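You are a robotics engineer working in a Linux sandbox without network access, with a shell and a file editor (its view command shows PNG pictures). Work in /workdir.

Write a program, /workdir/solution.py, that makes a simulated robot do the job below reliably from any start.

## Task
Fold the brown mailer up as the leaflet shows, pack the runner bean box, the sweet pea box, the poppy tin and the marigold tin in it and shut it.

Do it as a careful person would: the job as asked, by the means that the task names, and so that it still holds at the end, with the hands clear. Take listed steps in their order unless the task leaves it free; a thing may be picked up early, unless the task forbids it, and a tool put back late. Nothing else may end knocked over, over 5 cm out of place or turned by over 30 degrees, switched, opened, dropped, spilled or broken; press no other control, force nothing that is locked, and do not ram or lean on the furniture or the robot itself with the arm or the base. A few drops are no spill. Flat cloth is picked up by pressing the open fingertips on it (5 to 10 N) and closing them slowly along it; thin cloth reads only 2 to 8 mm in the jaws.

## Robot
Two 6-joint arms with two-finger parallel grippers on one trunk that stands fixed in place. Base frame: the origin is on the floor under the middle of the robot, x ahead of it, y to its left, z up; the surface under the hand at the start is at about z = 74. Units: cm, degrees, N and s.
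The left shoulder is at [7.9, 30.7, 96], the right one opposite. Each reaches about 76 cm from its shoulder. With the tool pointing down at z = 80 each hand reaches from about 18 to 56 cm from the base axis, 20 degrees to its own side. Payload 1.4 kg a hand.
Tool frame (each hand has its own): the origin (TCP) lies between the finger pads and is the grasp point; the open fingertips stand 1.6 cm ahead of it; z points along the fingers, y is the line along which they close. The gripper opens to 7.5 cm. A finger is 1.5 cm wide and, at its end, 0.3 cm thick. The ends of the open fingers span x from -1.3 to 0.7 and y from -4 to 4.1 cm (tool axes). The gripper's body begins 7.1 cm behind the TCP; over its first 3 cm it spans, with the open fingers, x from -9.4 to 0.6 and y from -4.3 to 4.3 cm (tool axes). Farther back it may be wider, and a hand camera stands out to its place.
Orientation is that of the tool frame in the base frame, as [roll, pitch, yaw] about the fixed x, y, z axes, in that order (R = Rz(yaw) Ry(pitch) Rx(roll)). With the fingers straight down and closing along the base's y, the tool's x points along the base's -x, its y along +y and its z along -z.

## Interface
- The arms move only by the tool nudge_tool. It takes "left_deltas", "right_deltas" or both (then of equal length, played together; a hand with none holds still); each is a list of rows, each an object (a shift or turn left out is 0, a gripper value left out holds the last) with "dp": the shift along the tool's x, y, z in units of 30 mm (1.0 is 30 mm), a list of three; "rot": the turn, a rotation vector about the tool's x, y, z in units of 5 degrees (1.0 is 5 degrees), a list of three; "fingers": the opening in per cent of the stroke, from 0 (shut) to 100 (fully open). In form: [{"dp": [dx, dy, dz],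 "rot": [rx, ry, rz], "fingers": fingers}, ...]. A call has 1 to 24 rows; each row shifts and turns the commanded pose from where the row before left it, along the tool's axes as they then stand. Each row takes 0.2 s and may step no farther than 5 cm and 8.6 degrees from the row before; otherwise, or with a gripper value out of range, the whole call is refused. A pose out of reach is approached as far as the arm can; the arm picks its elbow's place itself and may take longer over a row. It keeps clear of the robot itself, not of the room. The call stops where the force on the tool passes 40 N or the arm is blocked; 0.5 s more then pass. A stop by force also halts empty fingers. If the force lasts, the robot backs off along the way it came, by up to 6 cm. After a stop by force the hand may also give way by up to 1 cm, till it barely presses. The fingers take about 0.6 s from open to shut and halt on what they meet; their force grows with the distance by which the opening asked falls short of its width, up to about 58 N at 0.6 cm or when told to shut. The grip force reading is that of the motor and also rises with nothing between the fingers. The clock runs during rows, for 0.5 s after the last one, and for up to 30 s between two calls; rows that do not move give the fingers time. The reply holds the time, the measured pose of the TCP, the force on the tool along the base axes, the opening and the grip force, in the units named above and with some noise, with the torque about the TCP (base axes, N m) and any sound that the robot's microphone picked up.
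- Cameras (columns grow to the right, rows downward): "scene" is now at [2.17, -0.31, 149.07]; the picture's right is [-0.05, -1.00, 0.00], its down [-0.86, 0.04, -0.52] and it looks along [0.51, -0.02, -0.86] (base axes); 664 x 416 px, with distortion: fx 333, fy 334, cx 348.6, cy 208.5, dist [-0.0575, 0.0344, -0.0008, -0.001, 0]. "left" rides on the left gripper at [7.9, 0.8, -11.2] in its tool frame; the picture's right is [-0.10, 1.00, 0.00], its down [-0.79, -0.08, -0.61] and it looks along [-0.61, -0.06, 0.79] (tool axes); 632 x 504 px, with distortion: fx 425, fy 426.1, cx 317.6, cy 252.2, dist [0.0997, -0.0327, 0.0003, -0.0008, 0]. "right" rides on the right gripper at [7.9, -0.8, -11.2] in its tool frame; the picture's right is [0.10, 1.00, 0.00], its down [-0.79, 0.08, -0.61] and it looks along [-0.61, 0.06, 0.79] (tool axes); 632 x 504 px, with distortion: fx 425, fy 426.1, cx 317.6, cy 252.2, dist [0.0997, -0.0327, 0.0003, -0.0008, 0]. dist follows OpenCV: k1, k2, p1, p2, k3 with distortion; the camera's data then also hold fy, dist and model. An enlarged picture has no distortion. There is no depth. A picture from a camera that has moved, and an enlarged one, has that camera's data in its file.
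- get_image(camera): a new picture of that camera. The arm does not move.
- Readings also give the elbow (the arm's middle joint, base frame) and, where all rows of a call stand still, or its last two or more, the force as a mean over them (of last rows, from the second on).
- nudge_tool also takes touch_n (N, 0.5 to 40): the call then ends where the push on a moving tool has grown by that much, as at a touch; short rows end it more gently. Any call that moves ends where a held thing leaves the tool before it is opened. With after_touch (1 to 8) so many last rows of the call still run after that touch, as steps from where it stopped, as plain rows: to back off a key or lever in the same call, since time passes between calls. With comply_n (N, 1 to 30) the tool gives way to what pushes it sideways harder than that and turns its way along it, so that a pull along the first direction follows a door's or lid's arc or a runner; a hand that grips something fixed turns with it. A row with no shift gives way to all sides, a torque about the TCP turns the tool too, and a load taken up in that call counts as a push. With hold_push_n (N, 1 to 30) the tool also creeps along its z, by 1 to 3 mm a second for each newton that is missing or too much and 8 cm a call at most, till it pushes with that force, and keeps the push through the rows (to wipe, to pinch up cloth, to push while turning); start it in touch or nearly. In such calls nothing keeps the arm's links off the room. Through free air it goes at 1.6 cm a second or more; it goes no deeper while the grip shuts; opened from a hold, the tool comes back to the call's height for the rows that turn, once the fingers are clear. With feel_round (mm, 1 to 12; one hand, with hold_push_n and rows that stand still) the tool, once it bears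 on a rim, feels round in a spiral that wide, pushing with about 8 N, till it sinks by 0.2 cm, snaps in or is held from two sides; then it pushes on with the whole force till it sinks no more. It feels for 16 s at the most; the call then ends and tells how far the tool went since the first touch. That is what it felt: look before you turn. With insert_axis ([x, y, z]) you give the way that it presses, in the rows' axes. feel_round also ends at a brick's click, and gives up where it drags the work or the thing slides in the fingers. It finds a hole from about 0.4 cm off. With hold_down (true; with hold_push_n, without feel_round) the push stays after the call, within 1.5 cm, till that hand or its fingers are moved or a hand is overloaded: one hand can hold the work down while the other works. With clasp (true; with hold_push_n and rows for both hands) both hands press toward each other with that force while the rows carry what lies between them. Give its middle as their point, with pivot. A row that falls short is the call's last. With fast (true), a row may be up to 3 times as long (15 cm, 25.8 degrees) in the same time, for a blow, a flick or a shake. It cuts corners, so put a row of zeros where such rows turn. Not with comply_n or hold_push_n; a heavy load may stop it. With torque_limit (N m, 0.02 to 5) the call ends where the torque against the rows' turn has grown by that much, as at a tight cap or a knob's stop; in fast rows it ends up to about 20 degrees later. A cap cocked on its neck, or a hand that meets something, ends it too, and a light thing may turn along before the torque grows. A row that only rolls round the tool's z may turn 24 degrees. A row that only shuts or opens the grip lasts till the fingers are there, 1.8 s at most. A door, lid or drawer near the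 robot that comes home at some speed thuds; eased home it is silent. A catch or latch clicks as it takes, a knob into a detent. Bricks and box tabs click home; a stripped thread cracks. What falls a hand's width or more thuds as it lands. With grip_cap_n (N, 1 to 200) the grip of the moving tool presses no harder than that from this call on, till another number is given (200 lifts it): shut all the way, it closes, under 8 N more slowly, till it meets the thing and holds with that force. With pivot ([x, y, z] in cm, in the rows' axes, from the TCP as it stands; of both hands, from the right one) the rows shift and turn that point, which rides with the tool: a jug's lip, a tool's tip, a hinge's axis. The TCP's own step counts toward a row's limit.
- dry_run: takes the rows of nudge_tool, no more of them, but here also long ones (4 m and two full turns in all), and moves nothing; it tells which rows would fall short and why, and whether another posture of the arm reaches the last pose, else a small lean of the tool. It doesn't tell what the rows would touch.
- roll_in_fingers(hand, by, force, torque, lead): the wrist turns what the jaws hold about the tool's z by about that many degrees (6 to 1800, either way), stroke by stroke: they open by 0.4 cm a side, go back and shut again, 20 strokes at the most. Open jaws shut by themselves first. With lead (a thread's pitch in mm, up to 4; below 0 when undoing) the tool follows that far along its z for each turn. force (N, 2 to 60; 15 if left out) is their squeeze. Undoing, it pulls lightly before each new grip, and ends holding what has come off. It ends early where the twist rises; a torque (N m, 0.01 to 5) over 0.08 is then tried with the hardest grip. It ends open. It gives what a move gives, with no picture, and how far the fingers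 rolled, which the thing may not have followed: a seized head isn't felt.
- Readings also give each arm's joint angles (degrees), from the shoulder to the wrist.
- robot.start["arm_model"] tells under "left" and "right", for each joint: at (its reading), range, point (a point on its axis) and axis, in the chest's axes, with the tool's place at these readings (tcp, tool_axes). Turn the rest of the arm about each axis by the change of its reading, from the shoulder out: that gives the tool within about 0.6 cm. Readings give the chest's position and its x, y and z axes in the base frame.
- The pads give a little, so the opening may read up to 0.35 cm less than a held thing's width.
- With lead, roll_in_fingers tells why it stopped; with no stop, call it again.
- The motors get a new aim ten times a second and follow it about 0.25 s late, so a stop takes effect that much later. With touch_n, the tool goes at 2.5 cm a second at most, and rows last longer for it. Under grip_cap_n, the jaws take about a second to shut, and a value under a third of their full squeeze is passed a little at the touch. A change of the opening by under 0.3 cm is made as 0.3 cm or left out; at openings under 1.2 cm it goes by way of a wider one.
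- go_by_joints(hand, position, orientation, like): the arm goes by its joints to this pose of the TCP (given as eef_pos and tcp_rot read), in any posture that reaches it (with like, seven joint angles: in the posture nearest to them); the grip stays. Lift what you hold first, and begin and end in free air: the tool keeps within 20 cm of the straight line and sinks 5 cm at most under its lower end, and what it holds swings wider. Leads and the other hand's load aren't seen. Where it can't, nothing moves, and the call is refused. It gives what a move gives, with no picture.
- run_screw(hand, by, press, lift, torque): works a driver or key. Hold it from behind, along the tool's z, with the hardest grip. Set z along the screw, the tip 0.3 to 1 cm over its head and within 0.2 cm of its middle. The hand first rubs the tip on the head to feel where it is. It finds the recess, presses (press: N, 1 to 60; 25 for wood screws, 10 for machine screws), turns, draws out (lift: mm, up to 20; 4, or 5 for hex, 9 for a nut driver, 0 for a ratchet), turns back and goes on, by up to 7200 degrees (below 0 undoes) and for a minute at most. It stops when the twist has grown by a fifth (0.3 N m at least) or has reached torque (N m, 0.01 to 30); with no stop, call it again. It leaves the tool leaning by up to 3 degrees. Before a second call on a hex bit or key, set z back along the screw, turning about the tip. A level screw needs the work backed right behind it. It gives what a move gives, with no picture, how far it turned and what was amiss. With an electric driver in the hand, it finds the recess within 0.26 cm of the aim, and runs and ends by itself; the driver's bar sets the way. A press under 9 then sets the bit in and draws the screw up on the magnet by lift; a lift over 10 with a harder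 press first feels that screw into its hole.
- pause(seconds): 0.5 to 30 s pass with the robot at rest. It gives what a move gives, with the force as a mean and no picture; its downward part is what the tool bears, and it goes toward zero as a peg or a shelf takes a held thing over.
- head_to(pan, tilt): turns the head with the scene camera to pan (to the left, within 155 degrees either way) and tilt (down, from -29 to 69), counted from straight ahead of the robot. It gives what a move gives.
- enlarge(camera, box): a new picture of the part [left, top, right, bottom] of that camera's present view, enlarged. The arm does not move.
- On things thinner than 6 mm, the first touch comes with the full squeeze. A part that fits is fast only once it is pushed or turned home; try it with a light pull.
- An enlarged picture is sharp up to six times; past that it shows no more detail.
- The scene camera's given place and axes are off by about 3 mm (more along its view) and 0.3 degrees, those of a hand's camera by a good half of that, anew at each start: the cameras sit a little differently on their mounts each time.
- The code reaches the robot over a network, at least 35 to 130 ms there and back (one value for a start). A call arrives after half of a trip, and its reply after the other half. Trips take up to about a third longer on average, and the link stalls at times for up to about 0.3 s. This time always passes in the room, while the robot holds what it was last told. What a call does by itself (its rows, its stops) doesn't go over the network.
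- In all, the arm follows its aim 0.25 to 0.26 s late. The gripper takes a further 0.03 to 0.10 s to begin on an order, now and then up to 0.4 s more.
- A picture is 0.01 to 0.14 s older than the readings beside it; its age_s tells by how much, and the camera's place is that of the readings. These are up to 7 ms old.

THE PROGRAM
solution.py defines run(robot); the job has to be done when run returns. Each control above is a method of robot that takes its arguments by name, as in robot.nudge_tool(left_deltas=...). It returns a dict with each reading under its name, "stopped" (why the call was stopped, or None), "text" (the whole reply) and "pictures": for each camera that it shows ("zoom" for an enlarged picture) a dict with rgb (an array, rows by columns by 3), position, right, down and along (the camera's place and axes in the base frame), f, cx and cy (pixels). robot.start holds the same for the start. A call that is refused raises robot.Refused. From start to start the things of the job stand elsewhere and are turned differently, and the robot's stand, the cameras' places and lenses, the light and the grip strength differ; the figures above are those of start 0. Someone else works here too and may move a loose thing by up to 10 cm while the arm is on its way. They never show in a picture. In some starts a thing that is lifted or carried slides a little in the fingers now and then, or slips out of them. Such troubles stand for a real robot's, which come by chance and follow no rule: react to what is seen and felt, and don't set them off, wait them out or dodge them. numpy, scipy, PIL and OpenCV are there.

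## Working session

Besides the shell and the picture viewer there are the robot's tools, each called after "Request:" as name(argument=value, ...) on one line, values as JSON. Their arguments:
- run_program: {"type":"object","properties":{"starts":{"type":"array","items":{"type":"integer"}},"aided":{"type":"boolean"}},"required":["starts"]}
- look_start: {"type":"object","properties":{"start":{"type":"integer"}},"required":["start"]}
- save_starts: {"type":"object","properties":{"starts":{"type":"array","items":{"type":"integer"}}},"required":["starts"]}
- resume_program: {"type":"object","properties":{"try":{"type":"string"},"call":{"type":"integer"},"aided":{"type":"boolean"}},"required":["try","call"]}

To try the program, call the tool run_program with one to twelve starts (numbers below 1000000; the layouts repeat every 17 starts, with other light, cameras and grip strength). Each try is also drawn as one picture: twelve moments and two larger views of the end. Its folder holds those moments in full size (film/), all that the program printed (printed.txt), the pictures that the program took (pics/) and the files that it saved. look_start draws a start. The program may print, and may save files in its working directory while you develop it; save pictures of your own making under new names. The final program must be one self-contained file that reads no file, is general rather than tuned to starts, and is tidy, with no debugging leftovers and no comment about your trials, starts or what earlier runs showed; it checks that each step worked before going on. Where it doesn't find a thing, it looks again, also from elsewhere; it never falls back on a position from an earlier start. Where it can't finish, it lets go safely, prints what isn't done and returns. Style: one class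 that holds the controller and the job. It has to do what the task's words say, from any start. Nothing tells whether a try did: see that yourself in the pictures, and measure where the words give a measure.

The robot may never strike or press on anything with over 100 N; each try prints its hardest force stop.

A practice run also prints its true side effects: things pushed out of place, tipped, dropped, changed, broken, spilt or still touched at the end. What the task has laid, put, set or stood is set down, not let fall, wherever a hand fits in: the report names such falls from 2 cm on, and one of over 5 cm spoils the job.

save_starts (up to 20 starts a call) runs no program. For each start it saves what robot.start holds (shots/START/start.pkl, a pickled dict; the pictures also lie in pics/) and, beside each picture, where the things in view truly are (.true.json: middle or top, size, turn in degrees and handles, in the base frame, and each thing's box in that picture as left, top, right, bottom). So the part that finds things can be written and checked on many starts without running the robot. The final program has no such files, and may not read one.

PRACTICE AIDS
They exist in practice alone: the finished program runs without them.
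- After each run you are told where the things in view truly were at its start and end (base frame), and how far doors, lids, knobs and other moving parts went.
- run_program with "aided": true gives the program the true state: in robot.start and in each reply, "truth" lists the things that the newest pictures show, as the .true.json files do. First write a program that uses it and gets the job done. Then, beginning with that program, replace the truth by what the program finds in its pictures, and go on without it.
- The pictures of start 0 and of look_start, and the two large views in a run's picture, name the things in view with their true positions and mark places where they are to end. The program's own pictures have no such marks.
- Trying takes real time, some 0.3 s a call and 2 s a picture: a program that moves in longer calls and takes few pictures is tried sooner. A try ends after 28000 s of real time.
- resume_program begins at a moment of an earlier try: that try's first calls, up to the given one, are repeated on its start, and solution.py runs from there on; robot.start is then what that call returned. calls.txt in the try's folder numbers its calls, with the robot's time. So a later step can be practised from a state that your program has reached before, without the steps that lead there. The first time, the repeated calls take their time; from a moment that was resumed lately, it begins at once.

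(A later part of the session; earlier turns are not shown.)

```bash
cd /workdir && cat src/f_fold.py src/i_job.py
```

```text
    # ----- Folding: the front and back walls -----

    def tool(self, toward_u, toward_v, camera_side=(0, -1)):
        """Tool axes with the fingers down, but tilted by these angles toward +u and +v."""
        slope = np.tan(np.radians([toward_u, toward_v]))
        return self.axes @ frame(np.r_[slope, -1], vec(*camera_side, 0))

    def on(self, panel, u, v, angles, axes=None, opening=None, press=0.0, shove=0.0, off=0.4):
        """A waypoint on a panel's outer face, at the place that is (u, v) in the flat blank.

        The panel is pressed the way that it folds, and shoved toward its crease.
        """
        rotation, shift = folded({**self.angles, "floor": 0, **angles})[panel]
        push = rotation @ np.r_[-shove * vec(*PANELS[panel].way), press]
        return Waypoint(self.at(*(rotation @ vec(u, v, -off) + shift)), axes, opening, self.axes @ push)

    @staticmethod
    def by_pad(point, outward):
        """The same waypoint for the pad of one open finger: the one on the outward side."""
        across = point.axes[:, 1] * np.sign(point.axes[:, 1] @ outward)
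        return point._replace(tip=point.tip - across * point.opening / 2)

    def pinning(self, u, v, axes, force):
        """Waypoints that come down on flat card and pin it to the table."""
        return [(self.at(u, v, 1.6), axes, 0), (self.at(u, v, 0.5), axes, 0, -force * Z)]

    def lift_edge(self, hand, edge, angles, shove):
        """Swing flat card up by the friction of a pad on its edge; anew and harder if it slips off."""
        for shove in shove + np.arange(4):
            self.go({hand: [edge(5, 1.2), edge(0, 1, -3)]})
            self.go({hand: [edge(0, 0, -4, shove), edge(0, 0, -2, shove), edge(0, 0, -2, shove)]}, step=1)
            self.go({hand: [edge(a, 0, min(a / 4, 2.5), shove) for a in angles]}, step=1)
            give = self.tip(hand, self.command[hand])[0] - self.aim[hand].tip
            self.st("lift %d lag %.2f" % (shove, self.lag(hand) @ give / (give @ give)), hand)
            if self.lag(hand) @ give < 0.55 * give @ give:
                return self.go({hand: [edge(0.7 * angles[-1], shove=0.4 * shove), edge(0.45 * angles[-1], 0.3),
                                       edge(0.45 * angles[-1], 3)]}, step=1.5)
            self.go({hand: [edge(angles[-1], 2)]})
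        raise Interrupted("the card slipped off the finger")

    def raise_walls(self):
        """With the lid to one side: crease the front and back walls so that they stay up."""
        rear, fore = HANDS if self.axes[1, 1] > 0 else HANDS[::-1]
        near = -np.sign(self.axes[0, 0])
        u = 3 * near * (1 if self.origin[0] > 35.5 else -1)

        def lean(angle):
            return frame(vec(0, -near * sin(angle), -cos(angle)), -X)

        def swung(angle, radius):
            return self.at(u, 5.65 + radius * cos(angle), radius * sin(angle))

        def edge(angle, beyond=0.0, lift=0.0, shove=0.0):
            push = self.axes @ turn(X, -angle) @ vec(0, shove, lift)
            point = Waypoint(swung(180 - angle, 17.1 + beyond), self.tool(0, 5, (near, 0)), 7.5, push)
            return self.by_pad(point, -self.axes[:, 1])

        def front(angle, press=0.0, shove=0.0, off=0.4):
            return self.on("front", u, -10.15, {"front": angle}, lean(54 + angle / 12), 0, press, shove, off)

        def back(angle, press=0.0, off=0.4):
            return self.on("back", u, 11.4, {"back": angle}, lean(-56), 0, press, off=off)

        rest = max(self.angles["back"], 6)
        if self.angles["front"] < 14:
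            # A little fold in the back crease leaves both ends of the blank off the table.
            self.go({rear: self.way_to(rear, self.at(u, 7.5, 8), lean(-50), 0) + self.pinning(u, 7.5, lean(-50), 18),
                     fore: self.way_to(fore, *edge(25, 3)[:3])})
            self.lift_edge(fore, edge, (3, 8, 16, 26, 35), 12)
            self.st("rocked")
            to_floor = [(self.at(u, 7.5, 0.5), None), (self.at(u, 7, 3), lean(-34)), (self.at(u, 0, 3), None)]
        else:
            self.go({rear: self.way_to(rear, self.at(u, 1, 9), lean(-34), 0),
                     fore: self.way_to(fore, self.at(u, -17, 9), lean(8), 0)})
            to_floor = [(self.at(u, 0, 3), None)]
        # The shut fingers slide under the front wall and fold it over.
        self.go({fore: [(self.at(u, -16, 7), lean(8), 0), (self.at(u, -15, 3), lean(54)), (self.at(u, -13, 0.65), None)]})
        self.st("ramp", fore)
        self.go({fore: [(self.at(u, -9.6, 0.65), None)]}, step=1.2)
        self.go({rear: to_floor})
        self.go({rear: [(self.at(u, 0, 0.5), None, 0, -18 * Z)]}, step=1)
        self.go({fore: [front(a, 6.5) for a in (15, 30, 50, 70, 90, 110, 125, 138)]}, step=1.5)
        self.go({fore: [front(144, 9), front(145, 12, 5)]})
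        self.st("front over", fore)
        if self.tip(fore)[0][2] < TABLE + 1.1:
            raise Interrupted("the front wall was missed")
        # The folded front wall pins the mailer while the other hand goes round behind the lid.
        low = max(rest - 12, 0)
        self.go({rear: [(self.at(u, 0.3, 0.5), None), (self.at(u, 3, 6), None), (swung(rest + 12, 25.5), None),
                        (swung(low + 7, 25), lean(-56)), (swung(low + 1.5, 23.7), None)]})
        self.st("ramp", rear)
        self.go({rear: [(swung(low + 1.8, 21), None), (swung(low + 3, 20), None)]}, step=1.2)
        self.go({rear: [(swung(a, radius), lean(-tilt)) for a, radius, tilt in (
            (10, 20, 58), (20, 19.8, 64), (30, 19.5, 68), (40, 18.5, 68), (50, 16, 68), (58, 13, 66), (67, 10, 62),
            (78, 7, 58)) if a > low] + [back(a, 5.5) for a in (100, 120, 132, 142)]}, step=2)
        self.st("back over", rear, fore)
        self.go({fore: [front(145, 11, 3)], rear: [back(146, 8)]})
        for _ in range(2):
            self.robot.pause(seconds=22)
        self.st("pressed", rear, fore)
        self.go({fore: [front(140, 8, 4)], rear: [back(a, off=0.5) for a in (135, 110, 85, 55)]
                 + [(self.at(u, 17, 5), lean(-50))]}, step=1.5)
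        self.go({fore: [front(a, off=0.5) for a in (135, 110, 80, 55)] + [(self.at(u, -14, 6), lean(40))]}, step=2)
        self.angles.update(floor=0, front=86, back=83)

    def carry_plan(self, origin, yaw):
        """The hand and the waypoints that take the mailer by its front wall farthest toward a pose."""
        spin = wrap(yaw - turn_of(self.axes)[2])
        wall, _ = folded(self.angles)["front"]
        card, plans = KDTree(self.card_points()), []
        for hand, u, side, lean in product(HANDS, (-6, -3, 3, 6), (1, -1), (-25, 0, 25)):
            if (self.chain[hand]["point"][0] - self.origin) @ self.axes[:, 1] > -5:
                continue
            axes = self.axes @ wall @ turn(Z, lean) @ frame(Y, side * X)
            tip = self.on("front", u, -8.6, {}, off=0).tip
            way, angles = [], self.reach(hand, tip - 3 * axes[:, 2], axes)
            for part in np.linspace(0, 1, 9):
                swing, place = turn(Z, part * spin), self.origin + part * (origin - self.origin)
                pose = place + swing @ (tip - self.origin), swing @ axes
                if angles is None or (angles := self.reach(hand, *pose, angles)) is None:
                    break
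                centres, radii = (balls[-9:] for balls in self.arm_balls(hand, angles, 0))
                if np.min(card.query(self.origin + (centres - place) @ swing)[0] - radii) < 1.2:
                    break
                way.append(Waypoint(*pose))
                cost = abs(u) + abs(lean) / 5 + way[0].tip[1] * SIDE[hand] - 50 * len(way)
                plans.append((cost, hand, way[:], place, swing @ self.axes))
        if not plans:
            raise Unfinished("the front wall is out of reach")
        return min(plans, key=lambda plan: plan[0])[1:]

    def facing_place(self):
        """Where the mailer is to stand while its front wall faces the robot."""
        x = min(max(40.3, self.top[:, 0].min() + 8), self.leaflet[:, 0].min() - 17.5)
        return vec(x, self.middle, TABLE)

    def is_facing(self, slack=1.0):
        return (np.linalg.norm(self.origin - self.facing_place()) < 2 * slack
                and abs(wrap(turn_of(self.axes)[2] + 90)) < 6 * slack)

    def carry(self):
        """Take the mailer by its front wall and turn it to face the robot, as far as one grip goes."""
        hand, way, origin, axes = self.carry_plan(self.facing_place(), -90)
        first, last = way[0], way[-1]
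        self.log("carry", hand, len(way))
        self.go({hand: self.way_to(hand, first.tip - 7 * first.axes[:, 2], first.axes, 4) + [first]})
        self.go({hand: [(None, None, 0)]}, grip_cap_n=20)
        self.go({hand: [(point.tip + 0.4 * Z, point.axes) for point in way] + [last]}, step=2, swing=5)
        self.origin, self.axes = origin, axes
        self.go({hand: [(None, None, 3), (None, None, 3), (last.tip - 7 * last.axes[:, 2], None)]},
                grip_cap_n=200)

    # ----- Folding: the ears and the sides -----

    def pin_floor(self, hand, u, force, v=-0.7):
        """Reach into the mailer and pin its floor."""
        axes = self.tool(-30 * SIDE[hand], 27)
        inside = self.at(u, -0.7, 1.6)
        self.go({hand: self.way_to(hand, inside - 10 * axes[:, 2], axes, 0) + [(inside, axes)]
                 + self.pinning(u, v, axes, force)})

    def unpin(self, hand):
        tip, axes = self.aim[hand][:2]
        inside = self.at((tip - self.origin) @ self.axes[:, 0], -0.7, 1.6)
        self.go({hand: [(tip, axes), (tip + Z, axes), (inside, axes), (inside - 11 * axes[:, 2], axes)]})

    def ears_out(self, hand):
        return [ear for ear in ("back", "front") if self.angles[f"{hand} {ear} ear"] < 87]

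    def fold_ears(self, hand):
        """Bend the ears of one side well past square, so that they stay turned in.

        The pinning hand leans the front wall out a little, which keeps its ear off the floor.
        """
        side, other = SIDE[hand], OTHER[hand]
        # The ear's angle, and how far the hand leans out, leans to the robot and is rolled there.
        leans = {"back": ([0, 60, 90, 145], [50, 45, 40, 25], [0, 15, 28, 38], [0, 0, 0, 0]),
                 "front": ([0, 60, 90, 145], [15, 30, 35, 38], [22, 16, 10, 0], [2.4, 0.9, 0.3, 0])}
        self.pin_floor(other, -2 * side, 16, -2.4 if self.angles["front"] > 80 else -0.7)
        self.angles["front"] = min(self.angles["front"], 80)
        self.st("pinned", other)
        for ear in self.ears_out(hand):
            name, (stages, out, back, aside) = f"{hand} {ear} ear", leans[ear]
            v, most, outside = (7.8, 157, 19) if ear == "back" else (-7.8, 144, 13.8)
            start = self.angles[name]
            clear = -3 * self.axes @ unit(folded(self.angles)[name][0][:, 2] * (1, 1, 0))

            def behind(angle, press=0.0, u=13.8):
                axes = self.tool(-side * np.interp(angle, stages, out), np.interp(angle, stages, back),
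                                 (side * np.interp(angle, stages, aside), -1))
                return self.on(name, side * u, v, {name: angle}, axes, 0, press)

            first = behind(start, u=outside)
            self.go({hand: self.way_to(hand, first.tip + clear + 8 * Z, first.axes, 0)
                     + [(first.tip + clear, None), (behind(start).tip + clear, None)]})
            self.st("behind", hand)
            self.angles[name] = 45
            self.go({hand: [behind(a, np.clip(a / 10, 0, 2.3)) for a in (start, 25, 50, 75, 100, 120, 140, most)
                            if a >= start]}, step=1.5)
            self.st(name, hand)
            if side * self.lag(hand) @ self.axes[:, 0] < 1.5:
                self.angles[name] = 95
                self.robot.pause(seconds=14)
            self.go({hand: [behind(a) for a in (135, 115, 95, 65)]}, step=1)
            self.go({hand: [(self.at(side * 16, np.sign(v) * 3, 7), None)]})
        self.unpin(other)

    def square_walls(self, hand):
        """Nudge the back and front walls upright, from where folding the ears has left them."""
        side = SIDE[hand]

        def back(angle, press=0.0, u=8.3):
            return self.on("back", side * u, 9.4, {"back": angle}, self.tool(-62 * side, -6), 0, press, off=0.9)

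        def front(angle, press=0.0):
            return self.on("front", side * 4, -9.6, {"front": angle}, self.tool(-25 * side, 25, (side, -1)), 0, press)

        self.go({hand: self.way_to(hand, self.at(side * 19, 3, 7), back(0).axes, 0) + [back(50, u=16), back(50)]})
        self.go({hand: [back(70), back(92, 3.5)]}, step=1)
        self.go({hand: [back(90), back(70)]}, step=0.5)
        self.go({hand: [back(65, u=16), (self.at(side * 17, -4, 9), front(0).axes), (front(45).tip + 7 * Z, None),
                        front(45)]})
        self.go({hand: [front(70), front(91, 2)]}, step=1)
        self.go({hand: [front(70)]}, step=0.6)
        self.go({hand: [(front(55).tip + 8 * Z, None)]})
        self.angles.update(front=85, back=85)
        self.st("square")

    def bend(self, hand):
        """How far a side's inner wall is bent from its outer wall."""
        return self.angles[hand + " top"] + self.angles[hand + " inner"]

    def on_inner(self, hand, outer, bend, u, *more, **named):
        """A waypoint on a side's inner wall, with the outer wall up and the two bent so far."""
        angles = {f"{hand} outer": outer, f"{hand} top": bend / 2, f"{hand} inner": bend / 2}
        return self.on(f"{hand} inner", SIDE[hand] * u, 0, angles, *more, **named)

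    def curl_side(self, hand):
        """Bend the end of a side's flat strip up a little, and slide the shut fingers under it."""
        side = SIDE[hand]

        def edge(bend, beyond=0.0, lift=0.0, shove=0.0):
            point = self.on_inner(hand, 0, bend, 22.1 + beyond, self.tool(-12 * side, 3), 2.8, lift, shove, off=0.14)
            return self.by_pad(point, side * self.axes[:, 0])

        self.go({hand: self.way_to(hand, *edge(50, 4)[:3])})
        self.lift_edge(hand, edge, (5, 12, 25, 40, 54, 66), 8)
        self.go({hand: [(self.at(side * 25, 0, 6), None), (self.at(side * 25, 0, 6), self.tool(-54 * side, 10), 0),
                        (self.at(side * 23.6, 0, 0.75), None)]})
        self.st("ramp", hand)
        self.go({hand: [(self.at(side * 21.3, 0, 0.75), None), (self.at(side * 20.1, 0, 1.1), None)]}, step=0.8)

    def roll_side(self, hand):
        """Stand a side's outer wall up against the ears, and turn its inner wall in over them."""
        side, outer, bend = SIDE[hand], self.angles[hand + " outer"], max(self.bend(hand), 35)

        def behind(outer, bend, lean, opening, press=0.0, u=19.8, off=0.2):
            point = self.on_inner(hand, outer, bend, u, self.tool(-side * lean, 22), opening, press, off=off)
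            return self.by_pad(point, -side * self.axes[:, 0])

        rise = [(a, bend, lean, opening) for a, lean, opening in (
            (0, 48, 0), (15, 45, 1.5), (40, 38, 5), (65, 33, 7.5), (90, 30, 7.5)) if a > outer - 15]
        if outer < 15:
            self.curl_side(hand)
        else:
            self.go({hand: self.way_to(hand, *behind(outer, bend, *rise[0][2:], off=2.5)[:3])})
        self.go({hand: [behind(*stage, 2) for stage in rise]}, step=0.8)
        self.st("up", hand)
        self.go({OTHER[hand]: [self.aim[OTHER[hand]]._replace(push=-13 * Z)],
                 hand: [behind(90, *stage) for stage in (
                     (60, 30, 7.5, 4), (90, 22, 7.5, 3.5, 20.3), (115, 14, 7, 3.5, 20.6)) if stage[0] > bend - 25]},
                step=1)
        self.st("over", hand)

    def lock_side(self, hand):
        """Roll a side's wall over, pinch it flat and push its two tabs home in the floor."""
        side, upright = SIDE[hand], self.tool(0, 22)
        inward = -side * self.axes[:, 0]
        self.pin_floor(OTHER[hand], side, 22)
        if self.angles[hand + " outer"] > 80:
            self.go({hand: self.way_to(hand, self.at(side * 8, -3, 10), upright, 7)
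                     + [(self.at(side * 8, 0, 2.8), upright)]})
        else:
            if not self.locked and min(self.angles["front"], self.angles["back"]) < 84:
                self.square_walls(hand)
            self.roll_side(hand)
        self.angles.update({f"{hand} {part}": angle for part, angle in LOCKED_SIDE.items()})
        for gap, w, down in ((4.6, 2.8, 2), (3.2, 1.6, 4), (2.3, 1.1, 4)):
            self.go({hand: [(self.at(side * (10.2 - gap / 2), 0, w), upright, gap, 2 * inward - down * Z)]}, step=0.6)
            self.sl("gap %.1f" % gap, hand)
        pinch = Waypoint(self.at(side * 9.6, 0, 1.8), upright, 0, 2 * inward)
        for _ in range(3):
            # The hard pinch brings the tabs over their slots, and the light one lets them sink in.
            for cap in (200, 4, 10):
                self.go({hand: [pinch] * 3}, step=0.3, grip_cap_n=cap)
            self.sl("pinched", hand)
            if not 0.6 < self.gap(hand) < 1.6:
                raise Interrupted("the side wall is not between the fingers")
            for down in (9, 14, 19):
                if self.clicks < 2 and self.tip(hand)[0][2] > TABLE + 0.8:
                    self.go({hand: [pinch._replace(push=pinch.push - down * Z)]})
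                    self.sl("  down %d" % down, hand)
            if self.clicks >= 2:
                break
            self.go({hand: [pinch._replace(opening=1.5, tip=pinch.tip + 0.5 * Z)] * 2})
        self.go({hand: [pinch, pinch._replace(opening=3), pinch._replace(opening=3)]}, grip_cap_n=200)
        self.go({hand: [(self.at(side * 9.5, -3, 10), None)]})
        self.unpin(OTHER[hand])
        if self.clicks >= 2:
            self.press_side(hand)

    def press_side(self, hand):
        """Press a rolled side wall right down on its tabs."""
        side = SIDE[hand]
        top = Waypoint(self.at(side * 9.7, 0, 6.1), self.tool(-8 * side, 20, (side, 0)), 0)
        self.go({hand: self.way_to(hand, top.tip + 3 * Z, top.axes, 0) + [top]})
        for down in (12, 22):
            self.go({hand: [top._replace(push=-down * Z)]})
            self.sl("  pressed %d" % down, hand)
        self.go({hand: [top, (top.tip + 3 * Z, None)]})

    # ----- The job -----

    def repeat(self, action, done, *outcomes, tries=4):
        """Act and look until the mailer is as wanted. Outcomes are what a failed try may leave."""
        for _ in range(tries):
            if done():
                return
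            try:
                action()
            except Interrupted as trouble:
                print(f"Looking again: {trouble}.")
                self.log("INTERRUPTED", trouble)
                self.let_go()
            self.look(*outcomes)
        if not done():
            raise Unfinished("the card does not stay as it should")

    def prepare(self):
        """Find the table and the blank, and calibrate both arms on the blank."""
        self.move({hand: [(None, None, 0)] for hand in HANDS})
        self.park()
        for pan, tilt in ((0, 62), (12, 58), (-12, 58), (0, 67)):
            self.robot.head_to(pan=pan, tilt=tilt)
            try:
                self.survey()
                self.find_blank()
                break
            except Unfinished as trouble:
                print(f"Looking again: {trouble}.")
        else:
            raise Unfinished("the flat mailer was not found")
        for hand in HANDS:
            self.calibrate(hand)

    def face_robot(self):
        if len(self.locked) == 2:
            self.repeat(self.square_up, lambda: self.is_facing(1.3))
        elif not self.is_facing(2):
            self.repeat(self.carry, self.is_facing, tries=6)

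    def do_walls(self):
        self.place_blank()
        self.repeat(self.raise_walls, lambda: min(self.angles["front"], self.angles["back"]) > 72,
                    dict(front=84, back=14, floor=12), dict(front=20, back=6, floor=6), dict(front=84, back=40))
        self.repeat(self.carry, self.is_facing, tries=6)

    def do_ears(self):
        for hand in HANDS[::-1]:
            self.face_robot()
            self.repeat(lambda: self.fold_ears(hand), lambda: not self.ears_out(hand), dict(front=78, back=66))

    def do_side(self, hand):
        def parts(*angles):
            return {f"{hand} {part}": angle for part, angle in zip(LOCKED_SIDE, angles)}

        def done():
            return self.clicks >= 2 and self.angles[hand + " outer"] > 80

        def act():
            if self.angles[hand + " outer"] > 80:
                self.press_side(hand)
            if self.angles[hand + " outer"] < 15 and self.ears_out(hand):
                self.fold_ears(hand)
            elif not done():
                self.lock_side(hand)

        self.face_robot()
        self.clicks = 0
        self.repeat(act, done, parts(0, 2, 14), parts(48, 15, 25), parts(50, 50, 50), tries=5)
        self.angles.update(locked_side(hand))
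        self.seen = self.state()
        self.locked.append(hand)

    def do_creases(self):
        for hand in HANDS:
            self.repeat(lambda: self.crease_wing(hand), lambda: self.angles[hand + " wing"] > 85, {hand + " wing": 62})
        self.repeat(self.crease_flap, lambda: self.angles["flap"] > 28)

    def do_lid(self):
        self.repeat(self.tuck, lambda: self.angles["lid"] > 86,
                    dict(lid=24, flap=58), dict(lid=44, flap=50), dict(lid=55, flap=35))

    def steps(self):
        return {"finding the mailer": self.prepare,
                "laying the seed packs aside": self.clear_table,
                "raising the front and back walls": self.do_walls,
                "folding the ears in": self.do_ears,
                "locking the right side": lambda: self.do_side("right"),
                "locking the left side": lambda: self.do_side("left"),
                "packing the seeds": self.pack,
                "bending the wings and the flap in": self.do_creases,
                "shutting the lid": self.do_lid}

    def work(self):
        steps = self.steps()
        for k, step in enumerate(steps.values()):
            try:
                step()
            except (Unfinished, self.robot.Refused) as trouble:
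                print(f"Stopped, as {trouble}. Not done: {'; '.join(list(steps)[k:])}.")
                self.let_go()
                self.park()
                return
        print("The mailer is folded, packed and shut.")
```

```bash
cd /workdir && sed -n 318,335p src/a_head.py; sed -n 1,70p src/b_motion.py; cat src/c_vision.py
```

```text
        seen = in_sight(picture, poses, points) & in_view(picture, pixels)
        edges = 0
        if seen.any():
            pixels, ways = pixels[seen], (project(picture, placed(poses, onward)) - pixels)[seen]
            length = np.linalg.norm(ways, axis=1) + 1e-6
            x, y = ways.T / length
            energy = np.abs(np.sum(sample(slopes, pixels[None])[0] * np.c_[x * x, x * y, y * y], axis=1))
            size = 2 * length / scale * weight[seen]
            edges = size / crowding(pixels / scale, x, y, size, weight[seen]) @ (energy / (energy + contrast[seen] ** 2) - 0.3)
        return cv2.mean(evidence, shape)[0] * cv2.countNonZero(shape) / scale ** 2 + edges

    return score


class MailerJob:
    """The controller of the two arms, and the job."""

    def __init__(self, robot):
        self.robot = robot
        self.reply = robot.start
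        self.chain, self.camera_seat = {}, {}
        for hand in HANDS:
            model = robot.start["arm_model"][hand]
            chest = np.array(robot.start["chest position"])
            self.chain[hand] = dict(
                at=np.array(model["at"])[JOINTS], range=np.array(model["range"])[JOINTS],
                point=np.array(model["point"])[JOINTS] + chest,
                axis=np.array([unit(model["axis"][j]) for j in JOINTS]),
                tcp=model["tcp"] + chest,
                axes=Rotation.from_matrix(np.transpose(model["tool_axes"])).as_matrix())
            tcp, axes = self.reading(hand)
            position, view = camera_pose(robot.start["pictures"][hand])
            self.camera_seat[hand] = axes.T @ (position - tcp), axes.T @ view
        self.lens = {hand: robot.start["pictures"][hand] for hand in HANDS}
        self.errors = {hand: ERROR_MEAN.copy() for hand in HANDS}
        self.command = {hand: self.reading(hand) for hand in HANDS}
        self.aim = {hand: Waypoint(*self.tip(hand)) for hand in HANDS}
        self.astray = False  # whether a cut move has left the commanded poses unknown
        self.clicks = 0
        self.scene_fix = np.zeros(3), np.eye(3)
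        self.origin, self.axes, self.angles = None, None, dict.fromkeys(PANELS, 0.0)
        self.seen = None  # the mailer's state at the last look
        self.locked = []  # the hands on whose sides the walls are locked
        self.overview, self.top, self.leaflet = None, None, None
        self.middle = 0.0  # y of the place where the work is done
        self.packs = {}  # those on the table
        self.packed = {}  # those in the mailer, and how high their tops are

    # ----- Kinematics -----

    def forward(self, hand, angles):
        """TCP, tool axes, and the joints' points and axes, by the nominal model."""
        chain = self.chain[hand]
        rotation, shift = np.eye(3), np.zeros(3)
        points, axes = [], []
        for point, axis, angle in zip(chain["point"], chain["axis"], angles - chain["at"]):
            points.append(rotation @ point + shift)
            axes.append(rotation @ axis)
            rotation = rotation @ turn(axis, angle)
            shift = points[-1] - rotation @ point
        return (rotation @ chain["tcp"] + shift, rotation @ chain["axes"],
                np.array(points), np.array(axes))

    def inverse(self, hand, tcp, axes, guess=None):
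        """Joint angles for a pose, and by how many degrees they stay within their ranges."""
        chain = self.chain[hand]
        angles = EASY_POSTURE if guess is None else guess
        for _ in range(40):
            now, now_axes, points, joint_axes = self.forward(hand, angles)
            miss = np.r_[tcp - now, 15 * cv2.Rodrigues(axes @ now_axes.T)[0].ravel()]
            if np.linalg.norm(miss) < 0.01:
                low, high = chain["range"].T
                return angles, min(np.min(angles - low), np.min(high - angles))
            jacobian = np.vstack([np.cross(joint_axes, now - points).T, 15 * joint_axes.T])
            step = np.degrees(np.linalg.solve(jacobian.T @ jacobian + (0.3 + miss @ miss) * np.eye(6),
                                              jacobian.T @ miss))
            angles = angles + step * min(1, 25 / np.abs(step).max())
            angles[2] = max(angles[2], 1)
        return angles, -10 * np.linalg.norm(miss)

    def gravity_torques(self, hand, angles):
        tcp, axes, points, joint_axes = self.forward(hand, angles)
        centres = np.vstack([points[0], (points[1:4] + points[2:5]) / 2,
                             tcp + axes @ (-4.4, 0, -16.6), tcp + axes @ (-4, 0, -8.5)])
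    # ----- Seeing the flat blank -----

    def scene(self, points=None, margin=3.0):
        """A picture from the head, enlarged round the given points."""
        shift, rotation = self.scene_fix

        def mended(picture):
            position, view = camera_pose(picture)
            return posed(picture, position + shift, rotation @ view)

        if points is None:
            self.overview = self.robot.get_image(camera="scene")["pictures"]["scene"]
            return mended(self.overview)
        corners = np.reshape(points, (-1, 1, 3)) + margin * np.vstack([np.eye(3), -np.eye(3)])
        pixels = project(mended(self.overview), corners.reshape(-1, 3))
        size = vec(*self.overview["rgb"].shape[1::-1])
        box = np.r_[np.clip(pixels.min(0), 0, size - 40), np.clip(pixels.max(0), 40, size)]
        reply = self.robot.enlarge(camera="scene", box=[int(b) for b in box])
        return mended(reply["pictures"]["zoom"])

    def hand_view(self, hand):
        picture = self.robot.get_image(camera=hand)["pictures"][hand]
        return posed(picture, *self.true_camera(hand, *self.true_pose(hand, self.joints(hand))))

    @staticmethod
    def colours(picture):
        """Masks of the card and of the table, and every pixel's hue without the colour cast."""
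        logs = np.log(cv2.GaussianBlur(picture["rgb"].astype(np.float32), (0, 0), 0.8) + 4)
        hue = logs[..., :2] - logs[..., 1:]
        some, centre = hue[::4, ::4].reshape(-1, 2), TABLE_HUE
        for radius in (0.12, 0.09, 0.06, 0.05):
            near = np.linalg.norm(some - centre, axis=1) < radius
            if near.sum() > 100:
                centre = some[near].mean(0)
        hue = hue - 0.8 * (centre - TABLE_HUE)
        table = np.linalg.norm(hue - TABLE_HUE, axis=2) < 0.11
        card = np.all((hue > (0.06, 0.14)) & (hue < (0.33, 0.5)), axis=2)
        return card, table, hue

    def match_blank(self, picture, origin, axes, reach, turns, scale):
        """The blank's pose, near the given one, that best fits the picture's colours."""
        card, table, _ = self.colours(picture)
        half, span = int(30 * scale), int((30 + reach) * scale)
        middle = vec(0, 7, 0)
        grid = np.arange(-span, span + 1) / scale
        plane = np.dstack([*np.meshgrid(grid, grid), np.full((len(grid),) * 2, CARD)])
        seen = sample(card * 1.0 - table, project(picture, origin + (plane + middle) @ axes.T))
        found = []
        for angle in turns:
            shape = np.zeros((2 * half + 1,) * 2, np.uint8)
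            corners = (OUTLINE - middle[:2]) @ turn(Z, angle)[:2, :2].T * scale + half
            cv2.fillPoly(shape, [np.round(corners * 8).astype(np.int32)], 1, shift=3)
            pattern = 2.0 * shape - cv2.dilate(shape, np.ones((int(4 * scale) + 1,) * 2, np.uint8))
            fit = cv2.matchTemplate(seen, pattern.astype(np.float32), cv2.TM_CCORR)
            _, score, _, place = cv2.minMaxLoc(fit)
            found.append((score, angle, (vec(*place) - (span - half)) / scale))
        _, angle, shift = max(found, key=lambda f: f[0])
        turned = axes @ turn(Z, angle)
        return origin + axes @ (middle + np.r_[shift, 0]) - turned @ middle, turned

    @staticmethod
    def find_edges(picture, layers, points, normals, reach):
        """Look across each expected edge for the step from card to table."""
        red, card, table = layers
        pixels = project(picture, points)
        tangent = project(picture, points + 0.05 * np.cross(Z, normals)) - pixels
        across = tangent[:, ::-1] * (1, -1) / (np.linalg.norm(tangent, axis=1)[:, None] + 1e-9)
        outward = project(picture, points + 0.05 * normals) - pixels
        across *= np.sign(np.sum(across * outward, axis=1))[:, None]
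        steps = np.arange(-reach - 6, reach + 6.01, 0.5)
        lines = (pixels[:, None] + steps[:, None] * across[:, None]).transpose(2, 0, 1)[::-1]
        level = map_coordinates(red, lines, order=1, mode="nearest")
        on_card, on_table = (map_coordinates(mask, lines, order=0) for mask in (card, table))
        drop = np.pad(level[:, :-2] - level[:, 2:], ((0, 0), (1, 1)))
        k = np.arange(12, len(steps) - 12)
        score = drop[:, k] * (on_card[:, k - 5] & on_card[:, k - 9]
                              & (on_table[:, k + 5] | on_table[:, k + 8] | on_table[:, k + 12]))
        best, each = k[score.argmax(1)], np.arange(len(points))
        a, b, c = (drop[each, best + n] for n in (-1, 0, 1))
        offset = steps[best] + np.clip(0.25 * (a - c) / np.minimum(a - 2 * b + c, -1e-6), -0.5, 0.5)
        good = (score.max(1) > 6) & in_view(picture, pixels, 6)
        return good, pixels + offset[:, None] * across, across

    def fit_view(self, picture, origin, axes):
        """The camera's pose if the blank lies at the given one, and that pose's weight matrix."""
        card, table, _ = self.colours(picture)
        layers = cv2.GaussianBlur(picture["rgb"][..., 0].astype(np.float32), (0, 0), 0.7), card, table
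        rough, rough_axes = self.match_blank(picture, origin, axes, 4, range(-8, 9, 2), 3)
        position, view = camera_pose(picture)
        position = origin + axes @ rough_axes.T @ (position - rough)
        view = axes @ rough_axes.T @ view
        points, normals = map(np.vstack, zip(*[along_edges(p) for p in [OUTLINE] + SLOTS]))
        points, normals = origin + CARD * Z + points @ axes[:, :2].T, normals @ axes[:, :2].T

        def camera(x):
            return posed(picture, position + x[:3], turn(x[3:]) @ view)

        x = np.zeros(6)
        for reach in (25, 14, 7, 3, 2):
            good, edges, across = self.find_edges(camera(x), layers, points, normals, reach)
            if good.sum() < 60:
                return None
            fit = least_squares(
                lambda x: np.r_[np.sum((project(camera(x), points[good]) - edges[good])
                                       * across[good], axis=1), 0.1 * x],
                x, loss="cauchy", f_scale=max(reach / 5, 0.5))
            x = fit.x
        if np.mean(np.abs(fit.fun[:-6]) < 1) < 0.85:
            return None
        return camera_pose(camera(x)), fit.jac.T @ fit.jac

    def find_blank(self):
        """Locate the flat blank from the head; its known size also trues that camera."""
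        for _ in range(3):
            origin, axes = self.match_blank(self.scene(), vec(36, 0, TABLE), np.eye(3), 32,
                                            range(0, 360, 6), 1)
            picture = self.scene(origin + OUTLINE @ axes[:, :2].T, 2)
            origin, axes = self.match_blank(picture, origin, axes, 3, range(-6, 7), 3)
            fitted = self.fit_view(picture, origin, axes)
            if fitted is None:
                continue
            (position, view), _ = fitted
            given, given_view = camera_pose(picture)
            twist = turn(Z, turn_of(given_view @ view.T)[2])
            self.axes = twist @ axes
            self.origin = np.r_[(given + twist @ (origin - position))[:2], TABLE]
            if not self.scene_fix[0].any():
                self.scene_fix = (position - given)[2] * Z, twist @ view @ given_view.T
            self.seen = self.state()
            return
        raise Unfinished("the flat mailer was not found")

    # ----- Seeing the mailer as it is folded -----

    def state(self, **changes):
        return State(self.origin, self.axes, {**self.angles, **changes})

    def evidence(self, picture):
        """For each pixel: above 0 where it speaks for card, below 0 where it speaks against it."""
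        def covered(polygon):
            rim = along_edges(polygon, 0.5)[0]
            pixels = project(picture, np.c_[rim, np.full(len(rim), TABLE)])
            mask = np.zeros(picture["rgb"].shape[:2], np.uint8)
            return cv2.fillConvexPoly(mask, cv2.convexHull(pixels.astype(np.int32)), 1)

        (card, table, _), leaflet = self.colours(picture), covered(self.leaflet)
        against = np.where(table | leaflet, -1, -0.3)
        return (np.where(card, 1 - 0.7 * leaflet, against) * covered(self.top)).astype(np.float32)

    def refine(self, likeness, guess, expected, sizes):
        """The best state near a guess, and its score. A panel whose expected angles differ may be at any."""
        loose = np.ptp(expected, axis=0) > 10
        least = np.r_[[-np.inf] * 3, [-35 if re.search("ear|wing|lid|flap", name) else 0 for name in PANELS]]
        u, v, yaw, *rest = np.eye(len(least))
        bend = dict(zip(PANELS, rest))
        for hand in self.locked:
            for name in locked_side(hand):
                bend[name] *= 0
        bend["floor"] *= guess.angles["floor"] > 0
        ways = [0.1 * u, 0.1 * v, 0.4 * yaw, 0.4 * yaw + 0.1 * u, *bend.values(), bend["floor"] + bend["back"],
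                bend["back"] - 1.5 * bend["lid"], bend["lid"] - 3 * bend["flap"],
                0.1 * v - 0.5 * bend["back"] + bend["front"],
                *(bend[hand + " outer"] - 2 * bend[hand + " top"] for hand in HANDS)]

        def state(x):
            return State(guess.origin + guess.axes[:, :2] @ x[:2], guess.axes @ turn(Z, x[2]),
                         dict(zip(PANELS, x[3:])))

        def rated(x):
            x = np.maximum(x, least)
            doubt = np.hypot(3, np.abs(x[3:] - expected).min(0) / 3) - 3
            return likeness(state(x)) - np.where(loose, np.minimum(doubt, 2), doubt).sum(), x

        def along(way, steps):
            tried = [rated(best[1] + step * way) for step in steps if way.any()]
            return max([best] + tried, key=lambda found: found[0])

        best = rated(np.r_[0.0, 0, 0, [guess.angles[name] for name in PANELS]])
        for size in sizes:
            for _ in range(5):
                before = best
                for way in ways:
                    best = along(way, (-size, size))
                if best is before:
                    break
                best = along(best[1] - before[1], (0.5, 1, 2))
            for way, free in zip(rest, loose) if size in (8, 2, 1) else ():
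                best = along(way, np.arange(-28 + size, 125, 4) - best[1] @ way if free else (-6, -4, 4, 6))
        return best[0], state(best[1])

    def look(self, *outcomes):
        """Find the mailer's pose and angles: as believed, as last seen, or with one of these outcomes."""
        self.park()
        guesses = [self.state(), self.seen] + [self.state(**outcome) for outcome in outcomes]
        expected = np.array([[guess.angles[name] for name in PANELS] for guess in guesses])
        points = np.vstack([placed(panel_poses(guess), CORNERS) for guess in guesses])
        rng = np.random.default_rng(0)
        for margin in (2.5, 10, 20):
            picture = self.scene(points, margin)
            evidence = self.evidence(picture)
            score = likeness(picture, evidence)
            if margin > 5:
                strays = [State(origin + np.r_[rng.normal(0, margin / 2, 2), 0],
                                axes @ turn(Z, rng.normal(0, 2 * margin)), angles)
                          for origin, axes, angles in guesses for _ in range(500)]
                guesses = guesses + sorted(strays, key=score)[-4:]
            fits = guesses
            for sizes, keep in (((8, 4), 2), ((2, 1, 0.5), 1)):
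                rated = sorted((self.refine(score, fit, expected, sizes) for fit in fits), key=lambda fit: -fit[0])
                fits = [fit for _, fit in rated[:keep]]
            found = fits[0]
            shape = silhouette(picture, panel_poses(found))
            left_out = cv2.erode(np.uint8((evidence > 0.9) & (shape == 0)), np.ones((5, 5)))
            bare = cv2.erode(np.uint8(self.colours(picture)[1] & (shape == 1)), np.ones((5, 5)))
            misfit = (left_out.sum() + bare.sum()) / max(shape.sum(), 1)
            self.dev_look(picture, guesses, None, found, misfit)
            if misfit < 0.02:
                self.origin, self.axes, self.angles = found
                self.seen = self.state()
                return
        raise Unfinished("the mailer was lost from sight")

    # ----- Calibrating the arms on the blank -----

    def is_free(self, hand, tip, axes, guess=None, floor=TABLE + 4):
        """Joint angles if the pose is in easy reach and clear of the table and the robot's stand."""
        tcp = tip - axes @ TIP
        camera, heel = tcp + axes @ (9, 0, -11), tcp + axes @ (-9, 0, -7)
        if min(camera[2], heel[2]) < floor + 2 or min(camera[0], heel[0]) < 23:
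            return None
        angles, margin = self.inverse(hand, tcp, axes, guess)
        return angles if margin > 7 else None

    def calibration_poses(self, hand, count):
        """Varied poses from which the hand's camera sees much of the blank's outline."""
        rng = np.random.default_rng(0)
        outline = self.origin + along_edges(OUTLINE, 1.0)[0] @ self.axes[:, :2].T
        poses = []
        for _ in range(3000):
            tip = vec(rng.uniform(30, 46), -SIDE[hand] * rng.uniform(-4, 26), rng.uniform(81, 87))
            axes = turn(np.r_[rng.uniform(-38, 38, 2), 0]) @ turn(Z, rng.uniform(-90, 90)) @ DOWN
            camera = posed(self.lens[hand], *self.true_camera(hand, tip - axes @ TIP, axes))
            pixels = project(camera, outline)
            pixels = pixels[in_view(camera, pixels, 10) & (pixels[:, 1] < 300)]
            if len(pixels) > 55 and np.sqrt(np.linalg.eigvalsh(np.cov(pixels.T))[0]) > 55:
                angles = self.is_free(hand, tip, axes)
                if angles is not None and np.all(np.abs(angles[3:] - (15, 90, 0)) < (60, 55, 85)):
                    poses.append((angles, tip, axes))
            if len(poses) == 60:
                break
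        chosen = poses[:1]
        while len(chosen) < min(count, len(poses)):
            chosen.append(max(poses, key=lambda p: min(np.linalg.norm(p[0] - c[0]) for c in chosen)))
        return [pose[1:] for pose in sorted(chosen, key=lambda p: p[0][5])]

    def fit_errors(self, hand, views):
        """Fit the arm's errors to views (joint angles, camera pose, weight). Gives the worst miss."""
        terms = []
        for angles, (position, view), weight in views:
            lever = np.eye(6)
            lever[:3, 3:] = np.radians(np.cross(np.eye(3), 16 * view[:, 2]).T)
            spread = lever @ np.linalg.inv(weight) @ lever.T + np.diag([0.05] * 3 + [0.1] * 3) ** 2
            terms.append((angles, self.gravity_torques(hand, angles), position, view, lever,
                          np.linalg.inv(np.linalg.cholesky(spread))))

        def misses(errors):
            out = [(errors - ERROR_MEAN) / ERROR_SPREAD]
            for angles, torques, position, view, lever, whiten in terms:
                pose = self.true_pose(hand, angles, errors, torques)
                at, axes = self.true_camera(hand, *pose, errors)
                spin = np.degrees(cv2.Rodrigues(axes @ view.T)[0].ravel())
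                out.append(whiten @ lever @ np.r_[at - position, spin])
            return np.concatenate(out)

        fit = least_squares(misses, self.errors[hand], x_scale=10 * ERROR_SPREAD, max_nfev=8)
        self.errors[hand] = fit.x
        self.aim[hand] = Waypoint(*self.tip(hand, self.command[hand]))
        return np.linalg.norm(fit.fun[len(ERROR_MEAN):].reshape(-1, 6), axis=1).max()

    def calibrate(self, hand):
        """Learn where the hand truly is, from its camera's views of the blank."""
        for count in (8, 10, 12):
            views = []
            for tip, axes in self.calibration_poses(hand, count):
                self.move({hand: [(tip, axes, 0), (tip, axes)]})
                if fitted := self.fit_view(self.hand_view(hand), self.origin, self.axes):
                    views.append((self.joints(hand), *fitted))
            self.park()
            before = self.origin
            self.find_blank()
            unmoved = np.linalg.norm(self.origin - before) < 0.15
            self.log("calibration", hand, len(views), (self.origin - before).round(2))
            if unmoved and len(views) >= 6 and self.fit_errors(hand, views) < 7:
                return
        raise Unfinished(f"the {hand} hand's camera did not make out the mailer")
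```

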